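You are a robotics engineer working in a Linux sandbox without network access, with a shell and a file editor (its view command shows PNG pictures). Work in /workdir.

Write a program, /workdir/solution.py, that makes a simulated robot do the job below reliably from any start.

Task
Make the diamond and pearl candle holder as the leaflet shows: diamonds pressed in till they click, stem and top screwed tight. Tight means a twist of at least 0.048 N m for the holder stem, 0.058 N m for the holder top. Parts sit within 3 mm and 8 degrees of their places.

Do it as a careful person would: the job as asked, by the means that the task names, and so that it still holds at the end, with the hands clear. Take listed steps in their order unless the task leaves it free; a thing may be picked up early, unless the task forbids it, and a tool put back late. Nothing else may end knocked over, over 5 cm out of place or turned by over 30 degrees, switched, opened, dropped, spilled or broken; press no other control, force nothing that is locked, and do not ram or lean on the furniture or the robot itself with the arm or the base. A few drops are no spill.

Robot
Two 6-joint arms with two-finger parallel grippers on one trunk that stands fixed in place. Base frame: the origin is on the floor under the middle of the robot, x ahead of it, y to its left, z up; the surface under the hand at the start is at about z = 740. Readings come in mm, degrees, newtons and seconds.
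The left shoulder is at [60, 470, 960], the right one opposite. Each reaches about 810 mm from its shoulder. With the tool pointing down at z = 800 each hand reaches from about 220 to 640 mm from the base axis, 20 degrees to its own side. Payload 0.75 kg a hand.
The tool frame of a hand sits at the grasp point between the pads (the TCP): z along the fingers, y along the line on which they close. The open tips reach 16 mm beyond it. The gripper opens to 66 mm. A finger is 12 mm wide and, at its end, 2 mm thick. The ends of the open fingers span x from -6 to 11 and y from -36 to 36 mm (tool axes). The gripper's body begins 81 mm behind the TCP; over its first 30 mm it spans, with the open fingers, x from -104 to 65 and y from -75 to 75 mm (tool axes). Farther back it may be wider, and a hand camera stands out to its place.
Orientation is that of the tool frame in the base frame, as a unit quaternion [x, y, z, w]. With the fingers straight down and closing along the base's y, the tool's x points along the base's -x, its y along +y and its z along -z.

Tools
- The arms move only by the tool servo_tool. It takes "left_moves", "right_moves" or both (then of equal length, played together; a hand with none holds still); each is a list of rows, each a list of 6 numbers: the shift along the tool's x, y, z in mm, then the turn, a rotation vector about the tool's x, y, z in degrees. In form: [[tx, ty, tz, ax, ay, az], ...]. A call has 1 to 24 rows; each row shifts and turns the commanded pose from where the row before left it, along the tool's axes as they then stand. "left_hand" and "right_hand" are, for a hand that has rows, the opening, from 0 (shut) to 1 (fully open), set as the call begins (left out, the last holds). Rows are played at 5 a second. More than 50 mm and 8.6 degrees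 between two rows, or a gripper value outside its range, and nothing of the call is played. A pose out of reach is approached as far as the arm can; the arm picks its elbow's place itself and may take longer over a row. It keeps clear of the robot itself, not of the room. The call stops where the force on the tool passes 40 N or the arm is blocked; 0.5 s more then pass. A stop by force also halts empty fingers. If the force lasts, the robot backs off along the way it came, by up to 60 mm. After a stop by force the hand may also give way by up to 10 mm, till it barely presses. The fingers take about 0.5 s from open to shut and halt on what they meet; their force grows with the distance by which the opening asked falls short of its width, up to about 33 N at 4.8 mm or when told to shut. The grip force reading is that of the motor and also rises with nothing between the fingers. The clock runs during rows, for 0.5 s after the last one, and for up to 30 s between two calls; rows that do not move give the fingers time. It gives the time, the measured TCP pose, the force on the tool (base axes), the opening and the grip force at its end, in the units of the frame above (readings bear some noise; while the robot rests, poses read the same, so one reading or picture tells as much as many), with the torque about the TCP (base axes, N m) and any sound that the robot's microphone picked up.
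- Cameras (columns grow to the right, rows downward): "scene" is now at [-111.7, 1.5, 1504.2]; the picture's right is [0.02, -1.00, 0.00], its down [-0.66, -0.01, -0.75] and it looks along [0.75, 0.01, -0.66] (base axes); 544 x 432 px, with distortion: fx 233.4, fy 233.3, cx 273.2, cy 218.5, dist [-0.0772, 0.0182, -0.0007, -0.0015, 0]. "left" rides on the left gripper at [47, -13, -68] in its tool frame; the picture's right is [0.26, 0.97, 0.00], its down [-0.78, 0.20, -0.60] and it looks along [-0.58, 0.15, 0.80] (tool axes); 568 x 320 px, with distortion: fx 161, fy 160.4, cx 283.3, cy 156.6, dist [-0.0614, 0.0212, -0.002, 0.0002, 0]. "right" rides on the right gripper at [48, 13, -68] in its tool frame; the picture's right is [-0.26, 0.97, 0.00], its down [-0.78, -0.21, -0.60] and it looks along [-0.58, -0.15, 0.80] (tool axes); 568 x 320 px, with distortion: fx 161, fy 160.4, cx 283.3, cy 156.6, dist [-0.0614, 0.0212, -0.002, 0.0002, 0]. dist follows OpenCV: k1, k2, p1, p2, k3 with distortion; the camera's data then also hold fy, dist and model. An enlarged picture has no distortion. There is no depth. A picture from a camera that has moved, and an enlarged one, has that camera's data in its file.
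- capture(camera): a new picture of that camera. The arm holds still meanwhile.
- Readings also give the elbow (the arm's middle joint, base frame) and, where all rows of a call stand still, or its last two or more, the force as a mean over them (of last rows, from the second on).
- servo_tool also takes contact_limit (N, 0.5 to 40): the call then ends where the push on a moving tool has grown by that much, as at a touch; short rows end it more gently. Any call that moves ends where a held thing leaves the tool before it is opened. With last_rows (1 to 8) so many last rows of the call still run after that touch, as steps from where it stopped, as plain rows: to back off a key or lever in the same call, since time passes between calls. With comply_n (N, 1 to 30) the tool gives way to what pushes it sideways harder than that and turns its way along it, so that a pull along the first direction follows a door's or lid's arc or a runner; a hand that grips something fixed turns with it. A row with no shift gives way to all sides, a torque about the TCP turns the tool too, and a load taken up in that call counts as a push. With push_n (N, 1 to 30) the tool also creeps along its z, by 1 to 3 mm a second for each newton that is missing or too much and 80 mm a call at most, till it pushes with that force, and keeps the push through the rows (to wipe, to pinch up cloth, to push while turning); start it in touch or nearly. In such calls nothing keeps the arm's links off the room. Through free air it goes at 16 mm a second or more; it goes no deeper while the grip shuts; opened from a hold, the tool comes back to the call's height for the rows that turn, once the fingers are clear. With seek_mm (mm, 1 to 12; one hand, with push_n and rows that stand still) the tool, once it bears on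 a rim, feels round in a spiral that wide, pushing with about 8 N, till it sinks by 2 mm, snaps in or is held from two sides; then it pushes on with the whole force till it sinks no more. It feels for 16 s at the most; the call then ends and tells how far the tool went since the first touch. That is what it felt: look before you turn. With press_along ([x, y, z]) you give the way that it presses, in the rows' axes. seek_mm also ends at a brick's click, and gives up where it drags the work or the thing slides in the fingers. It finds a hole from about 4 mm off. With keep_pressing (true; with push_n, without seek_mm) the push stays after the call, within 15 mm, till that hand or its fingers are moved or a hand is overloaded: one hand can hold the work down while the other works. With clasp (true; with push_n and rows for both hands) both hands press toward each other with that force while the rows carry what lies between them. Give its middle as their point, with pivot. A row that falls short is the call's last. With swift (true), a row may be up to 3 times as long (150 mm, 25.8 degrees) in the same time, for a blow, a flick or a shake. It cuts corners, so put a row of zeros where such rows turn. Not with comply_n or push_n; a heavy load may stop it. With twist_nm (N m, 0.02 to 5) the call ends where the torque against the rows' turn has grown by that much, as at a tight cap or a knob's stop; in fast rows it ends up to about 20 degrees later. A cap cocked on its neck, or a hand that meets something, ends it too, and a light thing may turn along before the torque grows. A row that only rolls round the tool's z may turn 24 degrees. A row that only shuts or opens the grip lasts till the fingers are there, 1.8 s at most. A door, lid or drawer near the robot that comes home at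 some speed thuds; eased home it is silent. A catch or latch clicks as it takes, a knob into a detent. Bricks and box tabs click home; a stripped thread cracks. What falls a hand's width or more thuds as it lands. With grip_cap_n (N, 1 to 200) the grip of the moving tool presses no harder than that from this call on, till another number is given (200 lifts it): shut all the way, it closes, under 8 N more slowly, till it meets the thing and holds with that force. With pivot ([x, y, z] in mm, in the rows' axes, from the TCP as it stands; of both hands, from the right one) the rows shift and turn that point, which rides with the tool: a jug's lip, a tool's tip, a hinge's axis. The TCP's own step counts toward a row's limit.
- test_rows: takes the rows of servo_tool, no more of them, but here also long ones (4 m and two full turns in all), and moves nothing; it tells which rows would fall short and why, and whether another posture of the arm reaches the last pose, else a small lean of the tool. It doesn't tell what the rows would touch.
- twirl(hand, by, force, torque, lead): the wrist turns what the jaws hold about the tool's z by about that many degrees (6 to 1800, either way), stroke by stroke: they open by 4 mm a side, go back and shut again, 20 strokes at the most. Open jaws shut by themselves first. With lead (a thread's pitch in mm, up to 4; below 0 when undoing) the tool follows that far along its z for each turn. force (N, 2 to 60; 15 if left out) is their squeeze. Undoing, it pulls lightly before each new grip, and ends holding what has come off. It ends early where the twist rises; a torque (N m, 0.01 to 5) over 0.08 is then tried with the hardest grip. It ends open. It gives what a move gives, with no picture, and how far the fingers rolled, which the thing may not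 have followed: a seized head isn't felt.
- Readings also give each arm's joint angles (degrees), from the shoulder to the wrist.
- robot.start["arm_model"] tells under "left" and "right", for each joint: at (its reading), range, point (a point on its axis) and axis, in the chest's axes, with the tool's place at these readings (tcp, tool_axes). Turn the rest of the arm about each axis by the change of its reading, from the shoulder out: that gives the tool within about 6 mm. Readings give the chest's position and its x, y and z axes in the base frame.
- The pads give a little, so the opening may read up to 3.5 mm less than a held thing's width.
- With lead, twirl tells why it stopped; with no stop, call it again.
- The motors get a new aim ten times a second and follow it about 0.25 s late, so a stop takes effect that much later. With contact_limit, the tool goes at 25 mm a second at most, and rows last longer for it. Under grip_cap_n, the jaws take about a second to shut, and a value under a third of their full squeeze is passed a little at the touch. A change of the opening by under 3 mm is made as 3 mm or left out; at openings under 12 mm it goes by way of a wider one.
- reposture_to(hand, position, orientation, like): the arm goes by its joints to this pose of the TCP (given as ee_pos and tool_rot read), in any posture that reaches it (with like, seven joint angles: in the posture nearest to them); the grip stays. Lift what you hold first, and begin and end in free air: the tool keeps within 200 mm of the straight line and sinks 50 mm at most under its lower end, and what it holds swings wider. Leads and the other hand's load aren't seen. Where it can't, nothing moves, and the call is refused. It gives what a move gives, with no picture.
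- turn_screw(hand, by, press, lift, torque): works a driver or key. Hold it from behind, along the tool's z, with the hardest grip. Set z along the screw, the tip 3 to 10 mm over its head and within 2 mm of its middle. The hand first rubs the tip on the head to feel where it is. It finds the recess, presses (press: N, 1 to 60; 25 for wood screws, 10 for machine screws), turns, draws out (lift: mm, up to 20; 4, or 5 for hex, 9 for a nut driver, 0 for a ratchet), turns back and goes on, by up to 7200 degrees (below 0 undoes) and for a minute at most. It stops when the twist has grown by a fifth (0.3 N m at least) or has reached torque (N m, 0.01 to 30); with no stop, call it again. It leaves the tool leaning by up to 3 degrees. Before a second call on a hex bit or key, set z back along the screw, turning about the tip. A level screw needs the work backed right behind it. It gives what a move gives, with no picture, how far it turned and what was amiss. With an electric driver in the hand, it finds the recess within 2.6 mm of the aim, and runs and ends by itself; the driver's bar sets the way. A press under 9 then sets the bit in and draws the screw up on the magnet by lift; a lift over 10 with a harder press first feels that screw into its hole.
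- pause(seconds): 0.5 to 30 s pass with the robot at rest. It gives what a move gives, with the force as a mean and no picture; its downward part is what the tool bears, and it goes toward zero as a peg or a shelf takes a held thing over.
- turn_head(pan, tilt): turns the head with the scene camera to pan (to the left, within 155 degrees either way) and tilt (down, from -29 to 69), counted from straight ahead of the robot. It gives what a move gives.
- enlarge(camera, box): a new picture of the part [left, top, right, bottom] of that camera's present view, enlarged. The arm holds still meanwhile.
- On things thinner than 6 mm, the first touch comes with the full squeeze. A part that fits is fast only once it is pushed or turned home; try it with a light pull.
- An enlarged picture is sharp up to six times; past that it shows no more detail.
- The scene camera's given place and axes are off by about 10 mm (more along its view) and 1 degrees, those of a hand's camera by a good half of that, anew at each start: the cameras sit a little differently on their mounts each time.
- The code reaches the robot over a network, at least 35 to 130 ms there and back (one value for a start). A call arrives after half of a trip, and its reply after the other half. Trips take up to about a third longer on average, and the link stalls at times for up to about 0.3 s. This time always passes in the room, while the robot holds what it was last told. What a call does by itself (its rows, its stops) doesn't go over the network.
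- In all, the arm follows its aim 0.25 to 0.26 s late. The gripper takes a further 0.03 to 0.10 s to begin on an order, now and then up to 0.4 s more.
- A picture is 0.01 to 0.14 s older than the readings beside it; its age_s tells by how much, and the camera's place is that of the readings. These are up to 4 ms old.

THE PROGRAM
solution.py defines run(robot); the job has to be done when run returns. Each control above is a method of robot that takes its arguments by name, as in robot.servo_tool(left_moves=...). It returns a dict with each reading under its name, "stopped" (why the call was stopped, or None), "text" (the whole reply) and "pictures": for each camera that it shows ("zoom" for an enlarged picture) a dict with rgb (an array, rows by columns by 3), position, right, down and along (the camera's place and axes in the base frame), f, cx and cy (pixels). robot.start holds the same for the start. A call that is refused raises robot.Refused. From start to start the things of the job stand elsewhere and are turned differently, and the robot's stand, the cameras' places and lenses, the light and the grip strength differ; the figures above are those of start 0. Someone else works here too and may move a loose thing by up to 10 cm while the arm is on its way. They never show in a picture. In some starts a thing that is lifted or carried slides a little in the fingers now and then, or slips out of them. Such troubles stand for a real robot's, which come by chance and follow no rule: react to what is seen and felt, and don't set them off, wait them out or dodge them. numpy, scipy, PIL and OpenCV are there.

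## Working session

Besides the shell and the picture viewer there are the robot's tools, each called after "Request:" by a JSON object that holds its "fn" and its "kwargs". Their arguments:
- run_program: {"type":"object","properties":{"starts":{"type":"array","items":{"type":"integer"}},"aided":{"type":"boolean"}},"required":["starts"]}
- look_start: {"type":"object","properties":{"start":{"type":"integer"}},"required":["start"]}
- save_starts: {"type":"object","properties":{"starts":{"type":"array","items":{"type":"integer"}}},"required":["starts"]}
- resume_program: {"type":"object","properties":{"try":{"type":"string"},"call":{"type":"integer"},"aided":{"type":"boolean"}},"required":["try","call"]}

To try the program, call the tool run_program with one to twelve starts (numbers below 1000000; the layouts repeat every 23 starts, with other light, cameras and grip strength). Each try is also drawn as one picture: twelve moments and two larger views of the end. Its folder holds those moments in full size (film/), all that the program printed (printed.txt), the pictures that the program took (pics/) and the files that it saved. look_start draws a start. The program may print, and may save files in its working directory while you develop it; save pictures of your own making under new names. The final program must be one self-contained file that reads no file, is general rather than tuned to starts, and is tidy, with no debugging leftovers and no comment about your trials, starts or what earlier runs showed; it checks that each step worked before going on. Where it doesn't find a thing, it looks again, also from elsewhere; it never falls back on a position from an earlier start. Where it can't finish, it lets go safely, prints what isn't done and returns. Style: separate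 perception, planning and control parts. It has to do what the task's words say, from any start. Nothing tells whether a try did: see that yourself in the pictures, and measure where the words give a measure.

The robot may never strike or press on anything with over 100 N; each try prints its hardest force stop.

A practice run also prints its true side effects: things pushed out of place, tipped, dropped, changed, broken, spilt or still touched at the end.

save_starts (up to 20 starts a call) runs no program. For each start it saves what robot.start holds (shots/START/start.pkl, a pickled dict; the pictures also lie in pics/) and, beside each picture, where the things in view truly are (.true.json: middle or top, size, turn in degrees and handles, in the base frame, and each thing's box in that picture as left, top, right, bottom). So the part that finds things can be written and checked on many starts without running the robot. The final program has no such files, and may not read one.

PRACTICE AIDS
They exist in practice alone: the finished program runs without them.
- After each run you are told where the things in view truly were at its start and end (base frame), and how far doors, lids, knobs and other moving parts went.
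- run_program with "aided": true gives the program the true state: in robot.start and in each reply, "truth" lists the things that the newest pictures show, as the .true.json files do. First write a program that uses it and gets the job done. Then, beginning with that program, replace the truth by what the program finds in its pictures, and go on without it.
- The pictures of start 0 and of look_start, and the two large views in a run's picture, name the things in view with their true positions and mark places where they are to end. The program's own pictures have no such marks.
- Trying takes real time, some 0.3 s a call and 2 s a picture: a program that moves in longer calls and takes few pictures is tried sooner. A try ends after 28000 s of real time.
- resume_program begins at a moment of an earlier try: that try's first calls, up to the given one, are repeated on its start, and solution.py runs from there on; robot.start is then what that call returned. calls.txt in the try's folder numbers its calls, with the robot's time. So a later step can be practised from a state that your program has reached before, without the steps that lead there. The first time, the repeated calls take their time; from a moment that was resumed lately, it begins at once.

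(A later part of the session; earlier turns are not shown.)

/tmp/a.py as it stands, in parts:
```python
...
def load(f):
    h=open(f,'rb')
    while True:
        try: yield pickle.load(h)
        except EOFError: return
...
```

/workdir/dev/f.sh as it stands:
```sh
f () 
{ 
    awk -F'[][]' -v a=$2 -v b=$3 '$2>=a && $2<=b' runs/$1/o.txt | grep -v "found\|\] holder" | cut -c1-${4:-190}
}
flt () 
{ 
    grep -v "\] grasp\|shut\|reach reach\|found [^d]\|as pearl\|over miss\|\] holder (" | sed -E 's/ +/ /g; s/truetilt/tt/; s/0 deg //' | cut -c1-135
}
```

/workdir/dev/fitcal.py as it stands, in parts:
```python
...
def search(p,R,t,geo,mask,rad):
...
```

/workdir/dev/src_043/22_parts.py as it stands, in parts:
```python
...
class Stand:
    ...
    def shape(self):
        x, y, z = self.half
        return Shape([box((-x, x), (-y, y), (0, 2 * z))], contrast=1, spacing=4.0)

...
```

```bash
cd /workdir; cp solution.py dev/final_046.py; ls runs/046_start49/pics | grep -v json | sort -n | awk -F_ '{printf "%s%s ", $1, substr($2,1,1)}' | cut -c1-2500; echo; cat src/30_survey.py
```

```text
000l 000r 000s 007s 008z 009z 010z 011z 012z 013z 014z 015z 018z 020z 024z 028z 035z 040z 044z 050z 054z 060z 062z 068z 072z 074z 077z 079z 083z 087z 089s 090z 091z 092z 093z 094z 095z 096z 097z 101z 103z 113z 118z 121z 123z 130z 132z 146s 147z 148z 149z 150z 151z 152z 153z 154z 156z 159z 161z 168z 170z 184s 185z 186z 187z 188z 189z 190z 191z 192z 194z 197z 199z 206z 208z 221s 222z 223z 224z 225z 226z 227z 228z 229z 231z 233z 237z 243z 245z 258s 259z 260z 261z 262z 263z 264z 265z 266z 268z 270z 272z 279z 281z 293s 294z 295z 296z 297z 298z 299z 300z 301z 303z 306z 309z 315z 325z 327z 329z 331z 333z 341z 343z 345z 356s 357z 358z 359z 360z 361z 362z 363z 364z 366z 368z 370z 372z 377z 379z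 381z 383z 385z 387z 389z 392z 394z 396z 400s 401z 402z 403z 404z 405z 406z 407z 408z 411z 413z 415z 417z 422z 424z 426z 428z 430z 432z 434z 436z 438z 440z 444s 445z 446z 447z 448z 449z 450z 451z 452z 454z 456z 458z 460z 461z 464z 465z 468s 469z 470z 471z 472z 473z 474z 475z 476z 479z 481z 483z 485z 489z 491z 494z 496z 498z 500z 502z 504z 506z 508z 511z 513z 517z 520z 523z 526z 528z 530z 533z 535z 537z 541z 543z 545z 548z 551z 553z 556z 558z 560z 564z 566z 568z 571z 574z 576z 578z 582z 585z 588z 590z 592z 595z 597z 600z 603z 606z 609z 612z 614z 617z 619z 621z 623z 628z 630z 633z 637z 639z 641z 643z 648z 652z 654z 657s 658z 659z 660z 661z 662z 663z 664z 665z 668z 670z 672z 674z 678z 680z 682z 684z 686z 688z 691z 693z 695z 697z 699z 701z 703z 705z 708s 709z 710z 711z 712z 713z 714z 715z 716z 719z 721z 723z 725z 729z 731z 733z 735z 737z 739z 741z 743z 746z 748z 750z 752z 754z 756z 759s 760z 761z 762z 763z 764z 765z 766z 767z 770z 772z 774z 776z 780z 782z 784z 786z 788z 790z 792z 794z 796z 798z 801z 803z 805z 807z 810s 811z 812z 813z 814z 815z 816z 817z 818z 820z 821z 823z 824z 827z 828z 831s 832z 833z 834z 835z 836z 837z 838z 839z 842z 844z 846z 848z 852z 854z 856z 858z 860z 862z 864z 866z 868z 870z 873z 875z 877z 879z 882z 884z 887z 890z 893z 896z 898z 900z 902z 904z 906z 908z 912z 914z 916z 919z 921z 923z 926z 929z 931z 934z 936z 938z 941z 943z 945z 948z 951z 953z 956z 960z 963z 965z 967z 969z 972z 974z 977z 980z 983z 986z 988z 990z 993z 995z 998z 1000z 1002z 1004z 1009z 1011z 1014z 1017z 1019z 1021z 1023z 1028z 1032z 1034z 1037s 1038z 1039z 1040z 1041z 1042z 1043z 1044z 1045z 1048z 1050z 1052z 1054z 1058z 1060z 1062z 1064z 1066z 1068z 1070z 1072z 1074z 1076z 1079s 1080z 1081z 1082z 1083z 1084z 1085z 1086z 1087z 1090z 1092z 1094z 1096z 1100z 1102z 1104z 1106z 1108z 1110z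 1112z

# ======================================================================================
# Perception: the whole table, from the head's camera
# ======================================================================================

WORK_AREA = ((240.0, 800.0), (-590.0, 590.0))
TILES = [box((x - 140, x + 140), (y - 155, y + 155), (TABLE + 10,)) for x in (350, 610) for y in (420, 140, -140, -420)]
MAP_SCALE = 1.25  # pixels per millimetre of the table
LEAST_SHARE = 0.11  # of an outline that has to match for a closer look to be worth while


def overhead(whole, tiles):
    """Joins the head camera's pictures into one that looks straight down from the same eye."""
    (near, far), (right, left) = WORK_AREA
    x, y, z = whole.eye
    rows, columns = int((far - near) * MAP_SCALE), int((left - right) * MAP_SCALE)
    view = View({"rgb": np.zeros((rows, columns, 3), np.uint8), "position": whole.eye, "right": -Y, "down": -X,
                 "along": -Z, "f": (z - TABLE) * MAP_SCALE, "cx": (left - y) * MAP_SCALE,
                 "cy": (far - x) * MAP_SCALE}, "scene")
    view.stated, view.turn = whole.stated, inverse(whole.T) @ view.T
    places = np.dstack(np.meshgrid(np.arange(columns), np.arange(rows)))
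    bands = [view.on_plane(band, TABLE) for band in np.array_split(places, 16)]

    def projected(picture):
        return np.vstack([picture.project(band).astype(np.float32) for band in bands])

    base = sample(whole.rgb, projected(whole)).astype(np.float32)
    total, weight = 1e-3 * base, np.full((rows, columns, 1), 1e-3, np.float32)
    for tile in tiles:
        pixels = projected(tile)
        border = np.minimum(pixels - 2, [tile.width - 3, tile.height - 3] - pixels).min(2)
        inside = border > 0
        colours = sample(tile.rgb, pixels)[inside].astype(np.float32)
        share = np.minimum(border[inside], 40)[:, None] ** 2 / 400
        total[inside] += share * colours * np.median(base[inside] / np.maximum(colours, 1), 0)
        weight[inside] += share
    view.rgb = np.clip(total / weight, 0, 255).astype(np.uint8)
    return view


def find_stands(view):
    """The fits of the two dark stands, by kind, as far as they are seen."""
    found = {}
    for darkness in (0.42, 0.33, 0.52):
        for pixels in blobs(opened(view.gray < darkness * np.median(view.gray), 6), 12000 * MAP_SCALE**2):
            centre, _, angle = cv2.minAreaRect(view.on_plane(pixels, TABLE + 7)[:, :2].astype(np.float32))
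            options = [(fit_shape([view], kind.shape, flat_pose(*centre, angle + turn), (1.5, 1.5, 5, 15, 15, 15),
                                  (10, 6, 4, 2.5, 1.5)), kind) for kind in STANDS for turn in (0, 90)]
            fit, kind = max(options, key=lambda option: option[0].support - abs(option[0].T[2, 3] - TABLE) / 150)
            if fit.support > (found[kind].support if kind in found else 0.5):
                found[kind] = fit
        if len(found) == len(STANDS):
            break
    return found


def balanced(view):
    """The picture in units of the table's colour, smoothed a little."""
    rgb = cv2.GaussianBlur(view.rgb, (0, 0), 0.8).astype(np.float32)
    table = view.gray[::4, ::4] > 0.6 * np.percentile(view.gray, 80)
    return rgb / np.median(rgb[::4, ::4][table], 0)


def hue_masks(view):
    red, green, blue = cv2.split(balanced(view) + 0.02)
    return {
        "purple": (blue > 1.17 * green) & (red > 1.05 * green) & (blue > 0.55),
        "pink": (red > 1.3 * green) & (red > 1.1 * blue) & (blue > 0.85 * green) & (red > 0.45),
        "cream": (red > np.where(red > 1.04 * blue, 0.9, 1.2)) & (red < 1.2 * green) & (blue > 0.7 * red),
        "tan": (red > 1.45 * blue) & (green > 1.15 * blue) & (red > 0.5),
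    }


def find_leaflet(view):
    """A box that holds the leaflet, or None."""
    red, _, blue = cv2.split(balanced(view))
    paper = opened(closed(red > np.where(red > 1.07 * blue, 1.05, 1.4), 6), 9)
    pieces = [pixels for pixels in blobs(paper, 900 * MAP_SCALE**2) if pixels[:, 1].min() < 10]
    if not pieces:
        return None
    corners = view.on_plane(cv2.convexHull(np.vstack(pieces).astype(np.int32))[:, 0], TABLE)
    yaw = min(np.arange(-40, 40, 0.5), key=lambda yaw: (corners.mean(0) - corners).dot(heading(yaw)).max())
    depth, across = corners @ heading(yaw), corners @ heading(yaw + 90)
    edge = across[depth < depth.min() + 25]
    middle = heading(yaw) * (depth.min() + 97) + heading(yaw + 90) * (edge.min() + edge.max()) / 2
    half_width = max(np.ptp(edge) / 2, 420 - np.ptp(edge) / 2) + 12
    return Solid(shifted(flat_pose(*middle[:2], yaw), Z * 150), (100, half_width, 150))


class Search:
    """Looks for parts in one wide picture, striking out whatever it has accounted for."""

    def __init__(self, view, scene):
        self.view, self.scene, self.hues = view, scene, hue_masks(view)
        self.scale = view.scale(view.on_plane(np.array([view.width, view.height]) / 2, TABLE))
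        self.edges = EdgeMap(view, min(MAP_SCALE / self.scale, 1.0))
        self.open, self.matches = np.ones((view.height, view.width), bool), {}
        for wall in scene.walls:
            points = transform(wall.T, box(*[np.linspace(-h, h, 21) for h in wall.half]))
            if len(ahead := points[unit(points - view.eye) @ view.T[:3, 2] > 0.35]):
                self.strike(grown(silhouette(view, ahead), 3 * self.scale))
        outlines = np.zeros((view.height, view.width), np.uint8)
        for stand, T in scene.stands.items():
            seen = fit_shape([view], stand.shape, T, (0.3, 0.3, 1, 5, 5, 1), (5, 3, 2)).T
            corners = transform(seen, stand.shape.solids[0])
            cv2.polylines(outlines, [hull(view, corners), hull(view, corners[1::2])], True, 1, int(5 * self.scale))
        self.edges.erase(outlines > 0)
        marked = (view.sharpness > 3.6) & (outlines == 0) | self.hues["purple"] | self.hues["pink"]
        self.busy = opened(closed(marked & self.open, 9 * self.scale), 2 * self.scale)

    def strike(self, mask):
        self.open &= ~mask
        self.edges.erase(mask)
        self.matches = {key: found for key, found in self.matches.items()
                        if not any(mask[inside].any() for _, _, inside in found)}

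    def account_for(self, part):
        pieces = [part.outline(1.5)] if part.kind is not STEM else [
            transform(part.T, corners * [1.4, 1.4, 1.02]) for corners in STEM.shape.solids]
        for points in pieces:
            self.strike(silhouette(self.view, points))

    def best(self, kind):
        """The likeliest place of a part of some kind: how well it matches there, and the part."""
        found, mask = [], self.busy & self.open
        if kind is FOOT:
            mask = opened(mask, 30 * self.scale)
        elif kind is STEM:  # it may be cut in two where it crosses the edge of a stand
            mask = grown(mask, 5 * self.scale)
        for pixels in blobs(mask, 3 * kind.radius * self.scale**2):
            if kind.hue:
                pixels = pixels[self.hues[kind.hue][pixels[:, 1], pixels[:, 0]]]
            if len(pixels) > 40 * self.scale**2 and np.ptp(pixels, axis=0).max() > kind.radius * self.scale:
                key = kind, pixels.tobytes()
                self.matches[key] = self.matches.get(key) or self.match(kind, pixels)
                found += self.matches[key]
        found = [match for match in found if not self.scene.ruled_out(match[1])]
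        return max(found, key=lambda match: match[0], default=(0.0, None))[:2]

    def match(self, kind, pixels):
        view, found = self.view, []
        places = view.on_plane(pixels, TABLE + min(kind.radius, 20))
        middle, span = (places.min(0) + places.max(0)) / 2, np.ptp(places, axis=0) / 2
        span = np.full(2, 18.0) if kind is FOOT else span + (6 if kind.ball else 0.3 * kind.radius)
        shifts = box(*[np.arange(-s, s, 1 / MAP_SCALE) for s in span[:2]], (0,))
        poses = [pose(R, view.on_plane(view.project(middle), TABLE + kind.height(angle_between(R[:, 2], Z))))
                 for R in kind.orientations({FOOT: 4, STEM: 8}.get(kind, 18))]
        poses = [T for _, _, T in match_shape([self.edges], kind.shape, poses, shifts)]
        poses = poses[:2] + [T for T in poses[2:] if T[2, 2] > 0.99][:1]
        for _, share, T in match_shape([self.edges], kind.shape, poses, box(grid(8, 0.8), grid(8, 0.8), (0,))):
            pixel, upright = view.project(T[:3, 3]), T[2, 2] > 0.99
            level = self.scene.level(view.on_plane(pixel, T[2, 3] + 12))
            if upright and kind in (DIAMOND, STEM):
                level, share = max(level - 7.5, TABLE), share * (1.5 if kind is STEM and level > TABLE else 1)
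            T = pose(T[:3, :3], view.on_plane(pixel, T[2, 3] + level - TABLE))
            part = Part(kind, fit_shape([view], kind.shape, T, (3, 3, 3, 3, 3, 0.5), (3, 2, 1.5), self.struck).T)
            inside = np.nonzero(silhouette(view, part.outline()))
            if len(inside[0]):
                fill = (self.hues[kind.hue] if kind.hue else self.busy)[inside].mean() / (0.6 if kind.ball else 0.2)
                found.append((share * min(fill, 1.0) * self.open[inside].mean(), part, inside))
        return found

    def struck(self, view, points):
        pixels = np.clip(np.rint(view.project(points)).astype(int), 0, [view.width - 1, view.height - 1])
        return ~self.open[pixels[:, 1], pixels[:, 0]]

    def candidates(self, kind, most, least=LEAST_SHARE):
        """Up to so many likely parts of some kind, the likeliest first."""
        for _ in range(most):
            share, part = self.best(kind)
            trace("  found", kind.name, round(share, 2), part and part.position)
            if share < least:
                break
            self.account_for(part)
            yield part

    def loose_parts(self, held):
        """The parts that are neither mounted nor, by their kinds, held."""
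        for part in self.scene.holder():
            self.account_for(part)
        return [part for kind in (CANDLE, PINK_PEARL, BAND, TOP, STEM, WHITE_PEARL, DIAMOND)
                for part in self.candidates(kind, len(self.scene.free_seats(kind)) - held.count(kind))]

    def pegs(self):
        spots = [self.view.on_plane(pixels.mean(0), TABLE + 17)
                 for pixels in blobs(self.hues["tan"] & self.open, 20 * self.scale**2)]
        return [rod(5.5, TABLE, TABLE + 20.5, centre=spot[:2]) for spot in spots if self.scene.level(spot) > TABLE]
```

View /workdir/runs/046_start49/film.png

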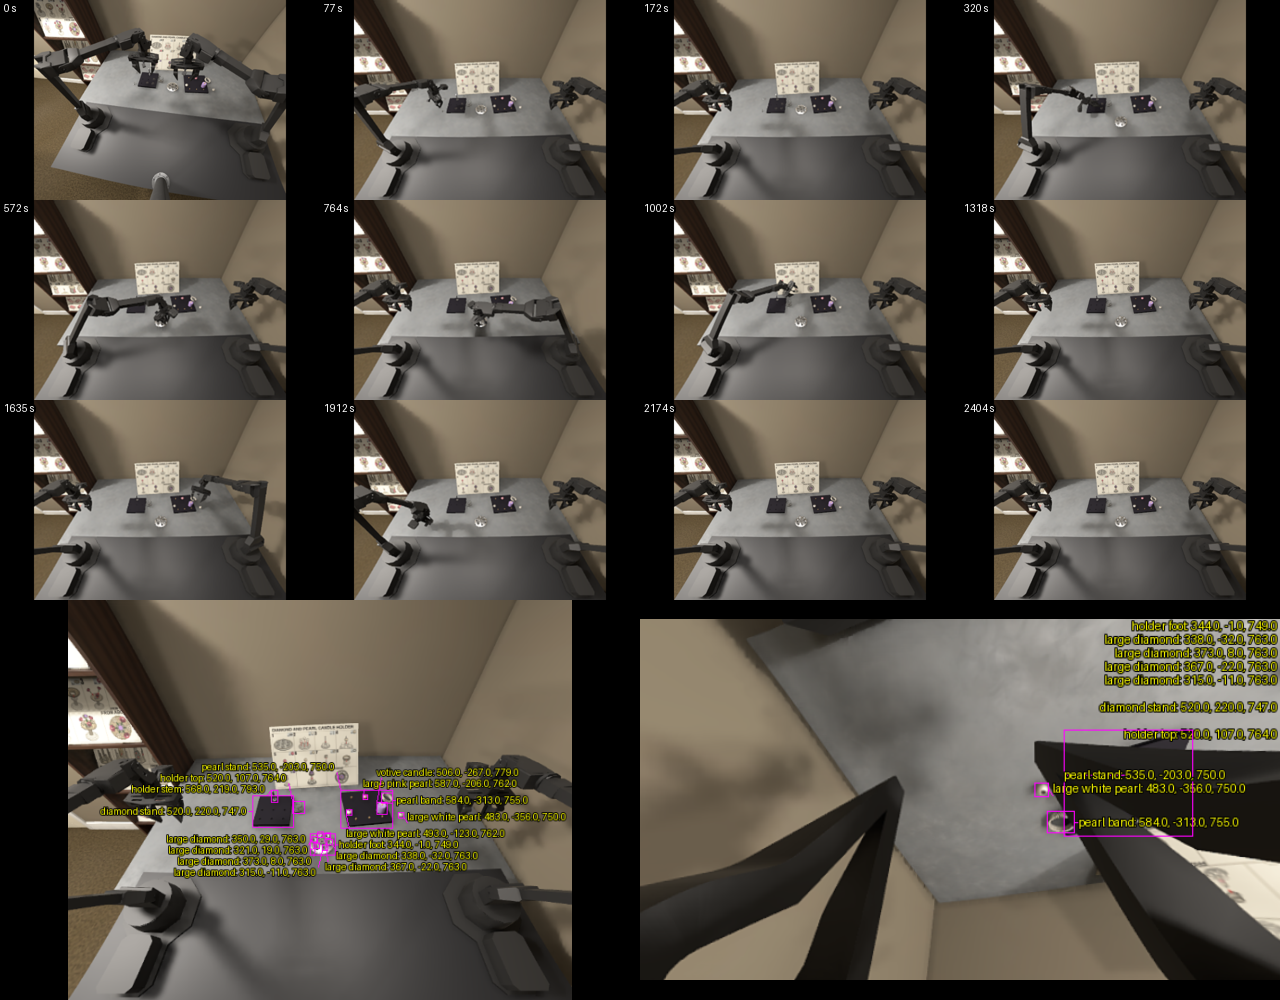

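```bash
cd /workdir; cat > dev/t60.py <<'E'
import sys,glob,cv2,numpy as np
out,run,cols=sys.argv[1],sys.argv[2],int(sys.argv[3]); ims=[]
for n in sys.argv[4:]:
    f=[f for f in glob.glob(f'runs/{run}/pics/{int(n):03d}_*.png')][0]
    im=cv2.imread(f); s=min(420/im.shape[1],260/im.shape[0]); im=cv2.resize(im,None,fx=s,fy=s,interpolation=cv2.INTER_AREA)
    c=np.zeros((260,420,3),np.uint8); c[:im.shape[0],:im.shape[1]]=im; cv2.putText(c,n,(5,20),0,.6,(0,255,255),2); ims.append(c)
while len(ims)%cols: ims.append(ims[0]*0)
cv2.imwrite(out,np.vstack([np.hstack(ims[i:i+cols]) for i in range(0,len(ims),cols)]))
E
python3 dev/t60.py /tmp/s.png 046_start49 3 299 303 306 309 315 362 366 368 370 372 1110 1112; cat src/60_rig.py
```

```text
# ======================================================================================
# Control: getting about and looking
# ======================================================================================


class Trouble(Exception):
    """A step did not go as planned and may be tried afresh."""


def check(reply, doing):
    if reply["stopped"]:
        raise Trouble(f"{doing}: {reply['stopped']}")


class Rig:
    """Both arms and all cameras, with what is known about them and about the table."""

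    def __init__(self, robot):
        self.robot, self.link, self.calibration = robot, Link(robot), Calibration(robot.start)
        self.arms = [Arm(self.link, side, self.calibration) for side in SIDES]
        self.scene, self.search = Scene({}, BOUNDS), None

    def arms_for(self, point):
        return sorted(self.arms, key=lambda arm: np.linalg.norm(point - arm.kinematics.shoulder))

    def go(self, arm, q, gap=None, solids=None):
        """Takes an arm to a posture, keeping the hand and what it holds away from things."""
        if q is None:
            raise Trouble(f"a pose is out of the {arm.side} arm's reach")
        narrows = gap is not None and gap < arm.gap
        spheres = arm.spheres(gap if narrows else arm.gap)
        route = plan_route(arm.kinematics, arm.joints, q, spheres, solids or self.scene.solids())
        check(arm.follow(route, gap if narrows else None), f"moving the {arm.side} arm")
        if gap is not None and abs(gap - arm.gap) > 2:
            arm.set_gap(gap, 2)

    def swing(self, arm, q):
        """Takes an arm to a posture the direct way."""
        if q is None:
            raise Trouble(f"a pose is out of the {arm.side} arm's reach")
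        check(arm.follow(joint_path(arm.kinematics, [arm.joints, q])), f"turning the {arm.side} wrist")

    def park(self, arm, solids=None):
        q = posture(arm.kinematics, pose(DOWNWARD, (290, 470 * arm.sign, 990)))
        if effort(q, arm.joints) > 8:
            self.go(arm, q, None if arm.held else OPENING, solids)

    def use(self, arm):
        """Gets the other arm out of this one's way."""
        for other in self.arms:
            if other is not arm:
                self.park(other)
        return arm

    def overview(self):
        """A picture of the whole table."""
        for arm in self.arms:
            self.park(arm)
        whole = self.calibration.place(View(self.robot.capture(camera="scene")["pictures"]["scene"], "scene"))
        replies = [self.robot.enlarge(camera="scene", box=zoom_box(whole, tile)) for tile in TILES]
        return overhead(whole, [self.calibration.place(View(r["pictures"]["zoom"], "scene")) for r in replies])

    def survey(self):
        """Finds the stands, the foot and the loose parts anew."""
        scene, view = self.scene, self.overview()
        trace_view(view)
        if leaflet := find_leaflet(view):
            scene.walls = [*BOUNDS, leaflet]
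        for stand, fit in find_stands(view).items():
            place = view.on_plane(view.project(fit.T[:3, 3]), TABLE)
            if np.linalg.norm(place - scene.stands[stand][:3, 3]) > 6:
                trace("STAND MOVED", stand.name, place - scene.stands[stand][:3, 3])
                scene.stands[stand] = flattened(pose(fit.T[:3, :3], place))
        search = self.search = Search(view, scene)
        known = scene.foot and measure_holder(view, scene.foot.T, scene.fittings(), turn=9)
        found = search.best(FOOT)[1]
        found = found and measure_holder(view, found.T, scene.fittings(), turn=180 if scene.mounted else 30)
        trace("holder", *[fit and (round(fit.support, 2), fit.T[:3, 3]) for fit in (known, found)])
        if found and (not known or found.support > known.support + 0.08):
            scene.foot, scene.displaced = Part(FOOT, flattened(found.T)), True
        elif known:
            scene.foot.T = flattened(known.T)
        else:
            raise Trouble("the foot is not in sight")
        scene.loose = search.loose_parts([arm.held.kind for arm in self.arms if arm.held])
        scene.pegs = search.pegs()

    def face(self, arm, points, slope, distance=110.0, avoid=(), screens=()):
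        """Aims the hand's camera at some points, at that angle from the vertical, and returns the direction."""
        way = plan_view(arm, points, slope, distance, avoid, screens, self.scene.solids())
        if way is None:
            raise Trouble(f"the {arm.side} hand cannot get a close view")
        self.go(arm, way[0], None if arm.held else OPENING)
        return way[1]

    def look_at(self, points, screens=()):
        """Two close views of some points, from above and from the side."""
        arm, views, directions = self.use(self.arms_for(points.mean(0))[0]), [], []
        for slope in (10, 40):
            directions.append(self.face(arm, points, slope, 100, directions, screens))
            views.append(arm.zoom(points))
        return views

    def search_holder(self, kind):
        """Looks for a part that has come to lie on the holder, where the head's camera cannot tell it."""
        scene = self.scene
        places = [scene.place(seat) + Z * min(seat.entry, 15) for seat in scene.free_seats(kind)[:1]]
        places += list(transform(scene.foot.T, circle(RING, 27, 6)))
        views = self.look_at(np.vstack([Part(kind, pose(position=place)).outline(12) for place in places]))
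        fit = max((measure_part(views, Part(kind, pose(position=place)), scene) for place in places),
                  key=lambda fit: fit.merit)
        part = Part(kind, fit.T)
        trace_fit("onholder " + kind.name, fit, part, views)
        if fit.support > 1.15 * SURE and not scene.ruled_out(part):
            yield part

    def sweep(self, kind):
        """Looks over the whole table with the hands' cameras and yields whatever may be a part of some kind."""
        scene, spots = self.scene, box(range(270, 760, 120), range(-540, 541, 120), (TABLE + 10,))
        screens = [solid for part in scene.holder() for solid in part.solids()]
        for spot in sorted(spots, key=lambda spot: math.dist(spot, scene.foot.position) + 90 * (spot[1] < 0)):
            arm, tile = self.use(self.arms_for(spot)[0]), spot + circle(85, 0, 12)
            if way := plan_view(arm, tile, 0, 170, (), screens, scene.solids()):
                self.go(arm, way[0], OPENING)
                search = Search(arm.zoom(tile), scene)
                trace_view(search.view)
                for part in scene.holder() + [part for part in scene.loose if part.kind is not kind]:
                    search.account_for(part)
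                yield from search.candidates(kind, 1)

    def calibrate(self):
        """Finds the errors of all cameras and joints from pictures of the fingers and the two stands."""
        self.link.call("turn_head", pan=0, tilt=48)
        self.calibration.sightings.clear()
        view, scene = self.overview(), self.scene
        if leaflet := find_leaflet(view):
            scene.walls = [*BOUNDS, replace(leaflet, padding=25.0)]
        fits = find_stands(view)
        if len(fits) < len(STANDS):
            raise Trouble("a stand is not in sight")
        seen = {stand: inverse(view.T) @ fit.T for stand, fit in fits.items()}
        for stand, fit in fits.items():
            self.calibration.add_landmark(stand, fit.T)
        for stand in fits:
            self.calibration.add(view, stand, fit_shape([view], stand.shape, view.T @ seen[stand], LOOSE, (2, 1.5)))
        stem = rod(85, 0, 100).moved(self.calibration.landmark(DIAMOND_STAND))
        solids = scene.walls + [Solid(pose(position=(620, 0, TABLE)), (340, 700, 68)), stem]
        for arm in self.arms:
            self.sight_fingers(arm, view, solids)
            nearest = min(STANDS, key=lambda stand: np.linalg.norm(fits[stand].T[:3, 3] - arm.kinematics.shoulder))
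            self.sight_stand(arm, nearest, solids)
            self.park(arm, solids)
        scene.stands = {stand: self.calibration.landmark(stand) for stand in STANDS}
        trace("residuals", [round(float(np.linalg.norm(self.calibration.residual(s))), 1) for s in self.calibration.sightings])

    def sight_fingers(self, arm, table, solids):
        """Looks at the hand's own fingertips where bare table lies behind them."""
        tips, eye = box((-8, 3, 14), (-50, -40, -28, 28, 40, 50), (-10, 5, 22)), self.calibration.mount(arm.side)[:3, 3]
        light = cv2.erode(np.minimum(table.gray / np.median(table.gray), 1), disc(12))

        def darkness(T):
            camera, rays = transform(T, eye), (tips - eye) @ T[:3, :3].T
            return -sample(light, table.project(camera + rays * (TABLE - camera[2]) / rays[:, 2:])[None]).mean()

        poses = [pose(rotation(Z * yaw) @ DOWNWARD, (x, y * arm.sign, 862))
                 for x in (300, 350, 400) for y in range(150, 500, 60) for yaw in range(0, 360, 30)]
        fits = []
        for T in sorted(poses, key=darkness):
            q = posture(arm.kinematics, T)
            if q is None or clearance(hand_spheres(arm.side, OPENING), T, solids) < 20:
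                continue
            self.go(arm, q, OPENING, solids)
            view = arm.zoom(transform(arm.pose, box((0,), (-52, 52), (-15, 30))))
            shape, doubt = Fingertips(view.gap), self.calibration.doubt(view, None, self.calibration.covariance)
            fit = locate(view, shape, view.hand, doubt, 0.5, in_plain_sight)
            fit = fit_shape([view], shape, fit.T, LOOSE, (0.6, 0.5), in_plain_sight)
            trace("fingers", arm.side, round(fit.support, 2), fit.count, difference(fit.T, view.hand))
            fits.append((fit.support * (np.linalg.norm(difference(fit.T, view.hand)[:3]) < 4.5), fit, view))
            if fits[-1][0] > 0.95 or len(fits) == 5:
                break
        support, fit, view = max(fits, key=lambda entry: entry[0], default=(0, None, None))
        if support < 0.8:
            raise Trouble(f"the {arm.side} hand's fingers were not made out")
        self.calibration.add(view, None, fit)

    def sight_stand(self, arm, stand, solids, wanted=8):
        """Looks at a stand from postures that differ as much as they can, until enough of the looks agree."""
        calibration, tried, unseen = self.calibration, [], self.calibration.covariance
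        options = [q for distance in (280, 200) for q, direction in viewpoints(
            arm, calibration.landmark(stand)[:3, 3], distance, solids, lambda q, _: effort(q, arm.read_joints),
            22.0, SIGHT_LINES[:1]) if direction[2] < -0.6]
        while options and calibration.agreeing(arm.side) < wanted and len(tried) < 2 * wanted:
            tried.append(max(options, key=lambda q: min((effort(q, other) for other in tried), default=0)))
            self.go(arm, tried[-1], OPENING, solids)
            T = calibration.landmark(stand)
            view = arm.zoom(transform(T, stand.shape.solids[0] * (1.2 if len(tried) > 1 else 1.6)))
            doubt = calibration.doubt(view, stand, (unseen + calibration.covariance) / 2)
            fit = locate(view, stand.shape, T, doubt, 1.5)
            fit = fit_shape([view], stand.shape, fit.T, LOOSE, (2, 1.5))
            trace("stand", arm.side, round(fit.support, 2), fit.count, difference(fit.T, T))
            if fit.support > 0.55 and fit.count > 70:
                calibration.add(view, stand, fit)
            if len(tried) >= wanted:
                calibration.review()
        if calibration.agreeing(arm.side) < wanted / 2:
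            raise Trouble(f"the {arm.side} hand's camera did not make out the {stand.name}")
```

View /tmp/s.png

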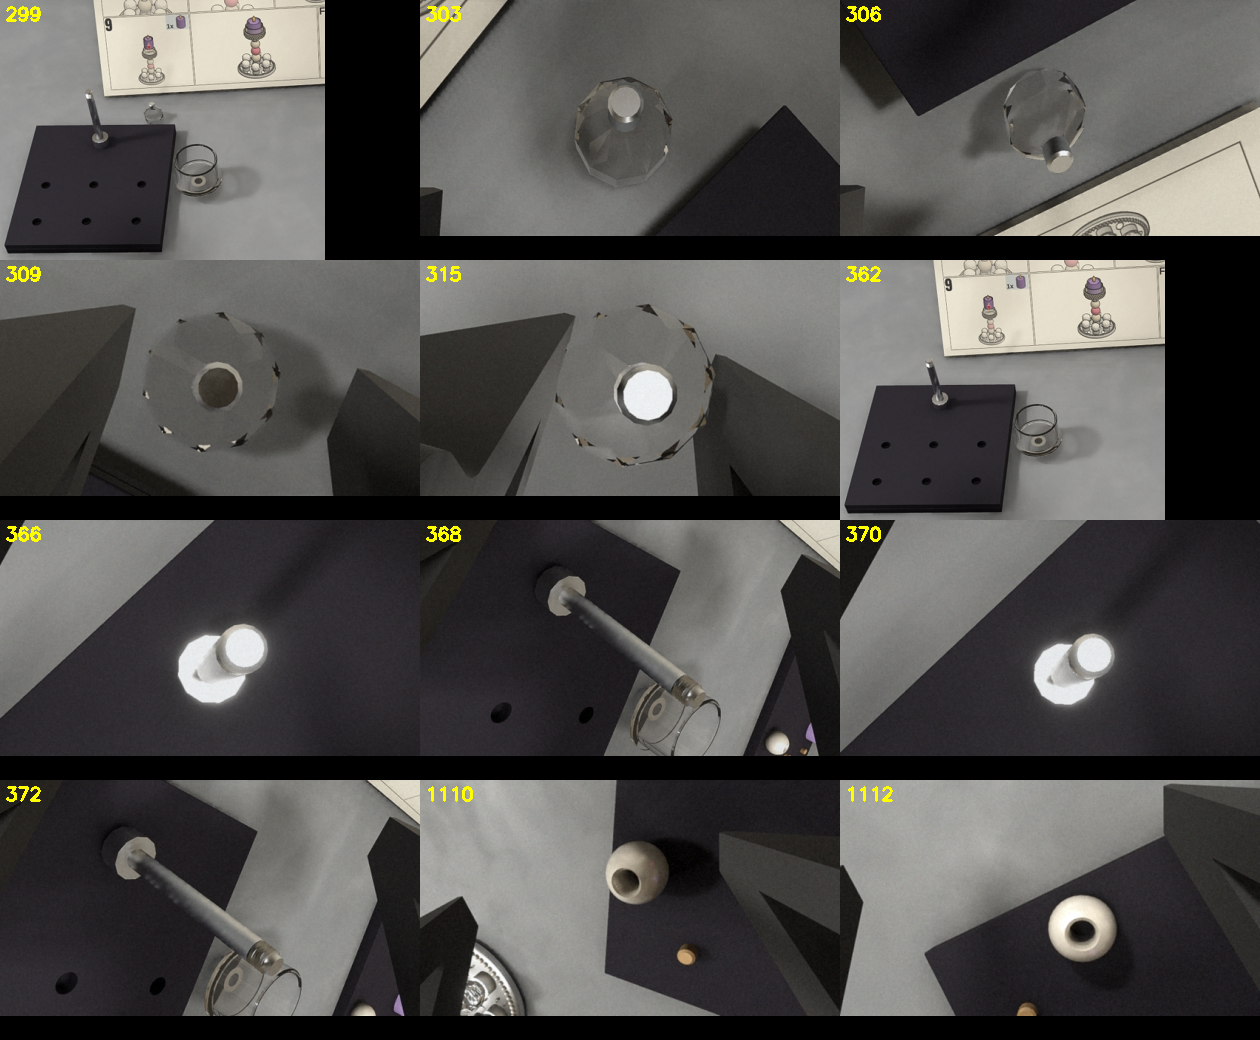

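```bash
cd /workdir; cat > dev/x41.py <<'E'
# hook: give up early
ATTEMPTS=2
E
dev/build.sh "" dev/x41.py; cat src/40_routes.py; cat src/15_hand.py
```

```text
# ======================================================================================
# Planning: free space and routes
# ======================================================================================


# The robot's own base, and the room to either side of it, where walls may stand.
BOUNDS = [Solid(pose(position=(0, 0, TABLE)), (195, 900, 105)),
          *[Solid(pose(position=(450, y, TABLE + 300)), (500, 100, 300)) for y in (-720, 720)]]
BARELY = 1.0  # the least margin, in degrees, with which a posture is used


def cheapest(options, extra, slack=0.0):
    """The best, or within `slack` of it, of some (cost, option) pairs once a slower further cost is added."""
    best = math.inf, None
    for cost, option in sorted(options, key=lambda pair: pair[0]):
        if cost + slack >= best[0]:
            break
        best = min(best, (cost + extra(option), option), key=lambda pair: pair[0])
    return best


def clearance(spheres, T, solids):
    """How far spheres that ride with the pose T are from the table and from some solids."""
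    centres, radii = transform(T, spheres[:, :3]), spheres[:, 3]
    least = float((centres[:, 2] - radii).min()) - TABLE
    for solid in solids:
        if np.linalg.norm(solid.T[:3, 3] - T[:3, 3]) - np.linalg.norm(solid.half) - solid.padding < 260 + least:
            least = min(least, float((solid.distance(centres) - radii).min()))
    return least


def posture(kinematics, T, margin=6.0):
    """Joint angles for a pose, if they keep away from the limits and from a straight wrist or elbow."""
    q = kinematics.solve(T) if kinematics.stretch(T) < 598 - 3 * margin else None
    if q is None or q[4] < 6 + 2 * margin or abs(q[3]) > 115 or kinematics.margin(q) < margin:
        return None
    return q


def raised(kinematics, q, height):
    """The posture with the tool at least that high, drawn in toward the shoulder if need be."""
    T = kinematics.forward(q)
    if T[2, 3] >= height:
        return q
    inward = unit((kinematics.shoulder - T[:3, 3]) * [1, 1, 0])
    for drawn in range(0, 200, 15):
        above = posture(kinematics, shifted(T, Z * (height - T[2, 3]) + inward * drawn))
        if above is not None and np.abs(above - q).max() < 90:
            return above
    return q - [0, math.degrees((height - T[2, 3]) / 500), 0, 0, 0, 0]


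def joint_path(kinematics, corners, step=40.0, turn=7.5):
    """Joint angles, one for each row, through some postures."""
    path = []
    for a, b in zip(corners, corners[1:]):
        poses = [kinematics.forward(a + (b - a) * s) for s in np.linspace(0, 1, 7)]
        moves = [difference(B, A) for A, B in zip(poses, poses[1:])]
        count = math.ceil(6 * max(max(np.linalg.norm(m[3:]) / step, np.linalg.norm(m[:3]) / turn) for m in moves))
        path += [a + (b - a) * k / count for k in range(1, count + 1)]
    return path


def plan_route(kinematics, start, goal, spheres, solids, margin=22.0):
    """The shortest of a few routes that keeps its distance, or failing that the safest of them."""
    ends = [kinematics.forward(q) for q in (start, goal)]
    rooms = [clearance(spheres, T, solids) for T in ends]

    def shortfall(q):
        T = kinematics.forward(q)
        near_ends = [room - 1.5 + 0.2 * math.dist(T[:3, 3], end[:3, 3]) for room, end in zip(rooms, ends)]
        return min(margin, *near_ends) - clearance(spheres, T, solids)

    options = []
    for height in (0, 70, 100, 130, 165, 200, 250):
        corners = [start] + [raised(kinematics, q, TABLE + height) for q in (start, goal)] + [goal]
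        worst = max(map(shortfall, joint_path(kinematics, corners, 15.0, 7.5)), default=0.0)
        options.append((max(worst, 0.0) + height / 1000, corners))
        if worst <= 0:
            break
    return joint_path(kinematics, min(options, key=lambda option: option[0])[1])


def tool_orientations(tilts, step):
    """Orientations with the tool pointing down or leaning by the given angles, in all directions and spins."""
    return [turn_onto(-Z, -heading(lean, tilt)) @ rotation([0, 0, spin]) @ DOWNWARD
            for tilt in tilts for lean in (range(0, 360, 45) if tilt else [0]) for spin in range(0, 360, step)]


VIEW_ORIENTATIONS = tool_orientations((0, 15, 30, 45), 20)
# Directions in the tool frame in which the hand's camera sees past or between the open fingers.
SIGHT_LINES = unit([(-0.18, 0, 1), (-0.42, 0, 1), (-0.72, 0, 1)])


def viewpoints(arm, point, distance, solids, cost, room=14.0, lines=SIGHT_LINES):
    """Postures that have a point at that distance from the hand's camera, with the directions of view.

    They come in the order of `cost`, a function of the posture and the direction.
    """
    eye, options = arm.calibration.mount(arm.side)[:3, 3], []
    for line in lines:
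        aim = (eye + line * distance) * [1, 0, 1]
        for R in VIEW_ORIENTATIONS:
            T, direction = pose(R, point - R @ aim), R @ unit(aim - eye)
            if direction[2] < -0.45 and T[2, 3] > TABLE + TIP + room:
                q = posture(arm.kinematics, T)
                if q is not None:
                    options.append((cost(q, direction), T, q, direction))
    for _, T, q, direction in sorted(options, key=lambda option: option[0]):
        if clearance(hand_spheres(arm.side, OPENING), T, solids) > room:
            yield q, direction


def plan_view(arm, points, slope, distance, avoid, screens, solids):
    """The posture and direction from which to look at some points, past some screens and not along `avoid`."""
    middle, now = (points.min(0) + points.max(0)) / 2, arm.joints
    distance += np.linalg.norm(points - middle, axis=1).max() * 0.8
    core = middle + box((-12, 0, 12), (-12, 0, 12), (0, 8))

    def cost(q, direction):
        apart = min((angle_between(direction, other) for other in avoid), default=45)
        return 0.1 * effort(q, now) + abs(angle_between(direction, -Z) - slope) + 2 * max(45 - apart, 0)

    def extra(way):
        whole = arm.outlook(arm.kinematics.forward(way[0]))
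        if not whole.contains(whole.project(points), 6).all():
            return math.inf
        return 60 * blocked(whole.eye, core, screens).mean()

    for farther in (0, 50, 110):
        ways = islice(viewpoints(arm, middle, distance + farther, solids, cost), 60)
        if way := cheapest([(cost(*way), way) for way in ways], extra)[1]:
            return way
    return None


def effort(a, b):
    """A measure, in degrees, of how far apart two postures are."""
    return float(np.linalg.norm((a - b) * [1.5, 1.5, 1.2, 0.7, 0.7, 0.5]))


# ======================================================================================
# The hand's own shape, in its tool frame
# ======================================================================================

OPENING = 66.0
TIP = 15.7
PAD_MIDDLE = 3.5
FINGERTIPS = np.array([4.2, 0.0, TIP])  # the middle of the shut fingers' end
# Cross sections of a finger: z, its span in x, and its span outward from half the opening.
FINGER = np.array([
    (-81.0, -22.0, 22.0, 6.0, 28.0),
    (-60.0, -28.0, 28.0, 6.0, 30.0),
    (-45.0, -23.0, 24.0, 6.0, 27.0),
    (-22.0, -14.3, 16.3, 3.8, 18.3),
    (TIP, -0.75, 9.2, -0.1, 1.65),
])


def finger_section(z):
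    return [np.interp(z, FINGER[:, 0], FINGER[:, k]) for k in (1, 2, 3, 4)]


def finger_distance(points, gap):
    """Approximate signed distance of points from the nearer finger."""
    x, y, z = points[..., 0], np.abs(points[..., 1]) - gap / 2, points[..., 2]
    low, high, inner, outer = finger_section(z)
    excess = np.stack([0.95 * np.maximum(low - x, x - high), np.maximum(inner - y, 0.94 * (y - outer)),
                       np.maximum(z - TIP, FINGER[0, 0] - z)])
    return np.linalg.norm(np.maximum(excess, 0), axis=0) + np.minimum(excess.max(0), 0)


def finger_ends(gap):
    """The two fingers' wedge-shaped ends as convex solids."""
    end = np.vstack([box(s[1:3], s[3:5] + gap / 2, s[:1]) for s in FINGER[-2:]])
    return [end, end * [1, -1, 1]]


@lru_cache(maxsize=64)
def hand_spheres(side, gap):
    """Spheres (x, y, z, radius) that stand for the hand in collision tests."""
    points = []
    for z in (TIP, 12, 8, 4, 0, -5, -10, -16, -23, -30, -40, -50, -60, -70):
        low, high, inner, outer = finger_section(z)
        points.append(box(np.linspace(low, high, 3 if z > -20 else 4), (gap / 2 + inner, gap / 2 + outer), (z,)))
    finger = np.vstack(points)
    groups = [
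        (np.vstack([finger, finger * [1, -1, 1]]), 0.0),
        (box((-12, 12), (-62, -31, 0, 31, 62), (-98,)), 19.0),
        (box((56,), (-15 if side == "left" else 15,), (-82,)), 22.0),
        (box((-80, -50), (0,), (-114,)), 32.0),
        (box((0,), (0,), (-135, -170, -205)), 48.0),
    ]
    return np.vstack([np.c_[p, np.full(len(p), r)] for p, r in groups])
```

Request:
{"fn": "run_program", "kwargs": {"starts": [49], "aided": true}}

```text
start 49: the program ran to its end; ended at 1594 s after 836 calls; force stops 0; side effects: none; picture: runs/047_start49/film.png
truly, at the start (base frame, mm): holder foot middle [469.0, -4.0, 749.0], turned -172.0 degrees; large white pearl middle [493.0, -123.0, 762.0], turned -108.0 degrees; large pink pearl middle [587.0, -206.0, 762.0], turned -138.0 degrees; large white pearl middle [483.0, -356.0, 750.0], turned 44.0 degrees; pearl band middle [584.0, -313.0, 755.0], turned 134.0 degrees; votive candle middle [506.0, -267.0, 779.0], turned 104.0 degrees; large diamond middle [599.0, 356.0, 749.0], turned -87.0 degrees; large diamond middle [465.0, 220.0, 761.0], turned -90.0 degrees; large diamond middle [465.0, 168.0, 761.0], turned -90.0 degrees; large diamond middle [457.0, 335.0, 749.0], turned 53.0 degrees; large diamond middle [626.0, 168.0, 753.0], turned -34.0 degrees; large diamond middle [515.0, 168.0, 761.0], turned -90.0 degrees; holder stem middle [575.0, 220.0, 793.0], turned -90.0 degrees; holder top middle [520.0, 107.0, 764.0], turned -113.0 degrees; diamond stand middle [520.0, 220.0, 747.0], turned -90.0 degrees; pearl stand middle [535.0, -203.0, 750.0], turned -85.0 degrees
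truly, at the end (base frame, mm): holder foot middle [340.0, 3.0, 749.0], turned -159.0 degrees; large white pearl middle [340.0, 4.0, 778.0], turned 86.0 degrees; pearl band middle [340.0, 4.0, 857.0], turned -85.0 degrees; votive candle middle [340.0, 4.0, 878.0], turned -169.0 degrees; large diamond middle [344.0, 34.0, 763.0], turned -103.0 degrees; large diamond middle [335.0, -27.0, 763.0], turned -163.0 degrees; large diamond middle [369.0, 15.0, 763.0], turned -150.0 degrees; large diamond middle [364.0, -16.0, 763.0], turned -2.0 degrees; large diamond middle [315.0, 23.0, 763.0], turned -138.0 degrees; large diamond middle [311.0, -8.0, 763.0], turned -107.0 degrees; holder stem middle [340.0, 3.0, 794.0], turned 172.0 degrees; holder top middle [340.0, 3.0, 854.0], turned -104.0 degrees; diamond stand middle [520.0, 220.0, 747.0], turned -90.0 degrees; pearl stand middle [535.0, -203.0, 750.0], turned -85.0 degrees
Trying again: reaching for the diamond: something is in the way
Trying again: reaching for the holder stem: something is in the way
The candle holder is made.
```

```bash
cd /workdir; cp dev/final_046.py solution.py; cat > dev/t61.py <<'E'
# when does the loose stem's tilt change
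import pickle,sys,glob
for d in sorted(glob.glob('runs/'+sys.argv[1])):
    try: f=open(d+'/log.pks','rb'); txt=open(d+'/o.txt').read()
    except: continue
    import re
    m=re.search(r'\[(\d+)\] === STEP 7',txt); end=int(m.group(1))+14 if m else 1e9
    n=-1; last=None; out=[]
    while n<end:
        try: name,kw,r=pickle.load(f)
        except Exception: break
        n+=1
        if isinstance(r,dict) and name in('enlarge','capture','start'):
            for t in r.get('truth') or []:
                if t['name']=='holder stem' and (last is None or abs(t['tilt']-last)>=2): last=t['tilt']; out.append((n,t['centre'],t['tilt']))
    if len(out)>1: print(d,out)
E
python3 dev/t61.py '04[0-7]_*'; python3 dev/t61.py '03[6-9]_*'; . dev/f.sh; f 047_start49 285 400 | sed -E 's/ +/ /g; s/truetilt/tt/' | grep -v "as pearl\|press\|over miss" | cut -c1-150
```

```text
runs/041_start3 [(0, [575.0, 220.0, 793.0], 0), (276, [614.0, 205.0, 756.0], 106)]
runs/044_start57 [(0, [574.0, 320.0, 793.0], 0), (61, [285.0, 468.0, 959.0], 2), (90, [334.0, 10.0, 798.0], 0)]
runs/047_start49 [(0, [575.0, 220.0, 793.0], 0), (303, [582.0, 221.0, 793.0], 9)]
runs/037_start17 [(0, [587.0, 217.0, 793.0], 0), (390, [586.0, 161.0, 761.0], 95)]
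[285] inspect diamond sup 0.49 n 390 at [625.1 167.4 749.7] tilt 180 moved [-0.2 0.8 -0.2] 1 deg err [-0.9 -0.6 0.3] tt 180
[291] inspect diamond sup 0.61 n 383 at [625.1 167.2 749.7] tilt 180 moved [ 0. -0.2 0.1] 0 deg err [-0.8 -0.8 0.3] tt 180
[291] grasp plan_grasp left inf None
[291] grasp plan_grasp right inf None
[291] grasp plan_grasp left inf None
[291] grasp plan_grasp right inf None
[291] grasp plan_any_grasp left 101.4 [ 24. 156. 4. -0. 13. 27.]
[293] confirm sup 0.63 n 170 at [625.5 167.1 749.7] tilt 180 moved [ 0.3 -0.1 -0. ] 0 deg err [-0.5 -0.9 0.3] tt 180
[297] reach reaching for the diamond [1.88 0.02 3.28] None
[298] TROUBLE reaching for the diamond: something is in the way 
[316] onholder diamond sup 0.29 n 248 at [380.5 -13. 783.6] tilt 119 moved [0. 0. 0.] 0 deg err [17.6 7.3 22.3] tt 0
[321] inspect diamond sup 0.66 n 383 at [625.5 167.2 749.5] tilt 179 moved [ 0.5 0.6 -0.4] 0 deg err [-0.4 -0.8 0.1] tt 180
[321] grasp plan_grasp left inf None
[321] grasp plan_grasp right inf None
[321] grasp plan_grasp left inf None
[321] grasp plan_grasp right inf None
[321] grasp plan_any_grasp left 137.2 [ 24. 155. 4. 0. 13. 23.]
[323] confirm sup 0.69 n 193 at [625.6 167.1 749.3] tilt 180 moved [ 0. -0.1 -0.2] 0 deg err [-0.4 -0.9 -0.1] tt 180
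[325] reach reaching for the diamond [ 0.22 -1.76 1.37] None
[326] shut 20.7
[329] held sup 0.68 n 146 at [535.4 36.8 792.9] tilt 175 moved [-0.9 0.1 -0.1] 5 deg err [-0.3 -0.4 -1.5] tt 176
[332] reach putting the diamond down [-0.51 1.11 -0.07] None
[339] inspect diamond sup 0.60 n 424 at [353.8 192.4 749.9] tilt 62 moved [-5.7 -8.7 -1.7] 44 deg err [ 0.1 -0.3 -0.8] tt 63
[339] grasp plan_grasp left 24.3 [30. 32. 4. -0. 11. 34.]
[342] confirm sup 0.72 n 211 at [353.8 192.5 749.6] tilt 61 moved [ 0.1 0.1 -0.2] 3 deg err [ 0.4 -0.2 -1.1] tt 63
[344] reach reaching for the diamond [-0.93 0.67 -0.58] None
[345] shut 20.5
[349] held sup 0.62 n 164 at [283.5 -35.2 790.1] tilt 14 moved [ 1.1 -0.2 -0.8] 1 deg err [-0. 0.5 -2.3] tt 14
[351] holder sup 0.41 n 521 at [342.2 -0.2 738.4] tilt 0 moved [-0.2 1.7 -1.6] 0 deg err [ 0.3 0.7 -1.6] tt 0 yawerr 1
[353] holder aside [-20. 0. 30.] sup 0.46 n 525 at [342.2 -0.6 737.7] tilt 0 moved [-0.2 1.3 -2.3] 0 deg err [ 0.2 0.4 -2.3] tt 0 yawerr 1
[363] in miss [ 0.7 -0.6 -2.2] F [-5.1, 9.1, 11.2] gap 20.5 
[364] funnel miss [ 0.5 0.3 -7.6] F [-7.1, 10.1, 12.4] gap 20.5 
[364] down miss [ 0.4 0.4 -0.9] F [-7.1, 10.1, 12.4] gap 20.5 
[367] === STEP 7 holder stem t 707 cpu 126 wall 718
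[382] inspect holder stem sup 0.50 n 615 at [577.8 220.8 793.7] tilt 2 moved [-1.3 1.1 1.9] 3 deg err [-4.2 -0.2 0.7] tt 9
[386] inspect holder stem sup 0.51 n 614 at [577.6 221.1 793.9] tilt 2 moved [-0.2 0.2 0.2] 0 deg err [-4.4 0.1 0.9] tt 9
[386] grasp plan_grasp left 18.8 [ 8. 6. 1. -0. 32. 21.]
[388] confirm sup 0.39 n 307 at [577.7 220.3 793.4] tilt 1 moved [ 0. -0.7 -0.5] 1 deg err [-4.3 -0.7 0.4] tt 9
[394] reach reaching for the holder stem [14.41 4.76 23.93] None
[395] TROUBLE reaching for the holder stem: something is in the way 
```

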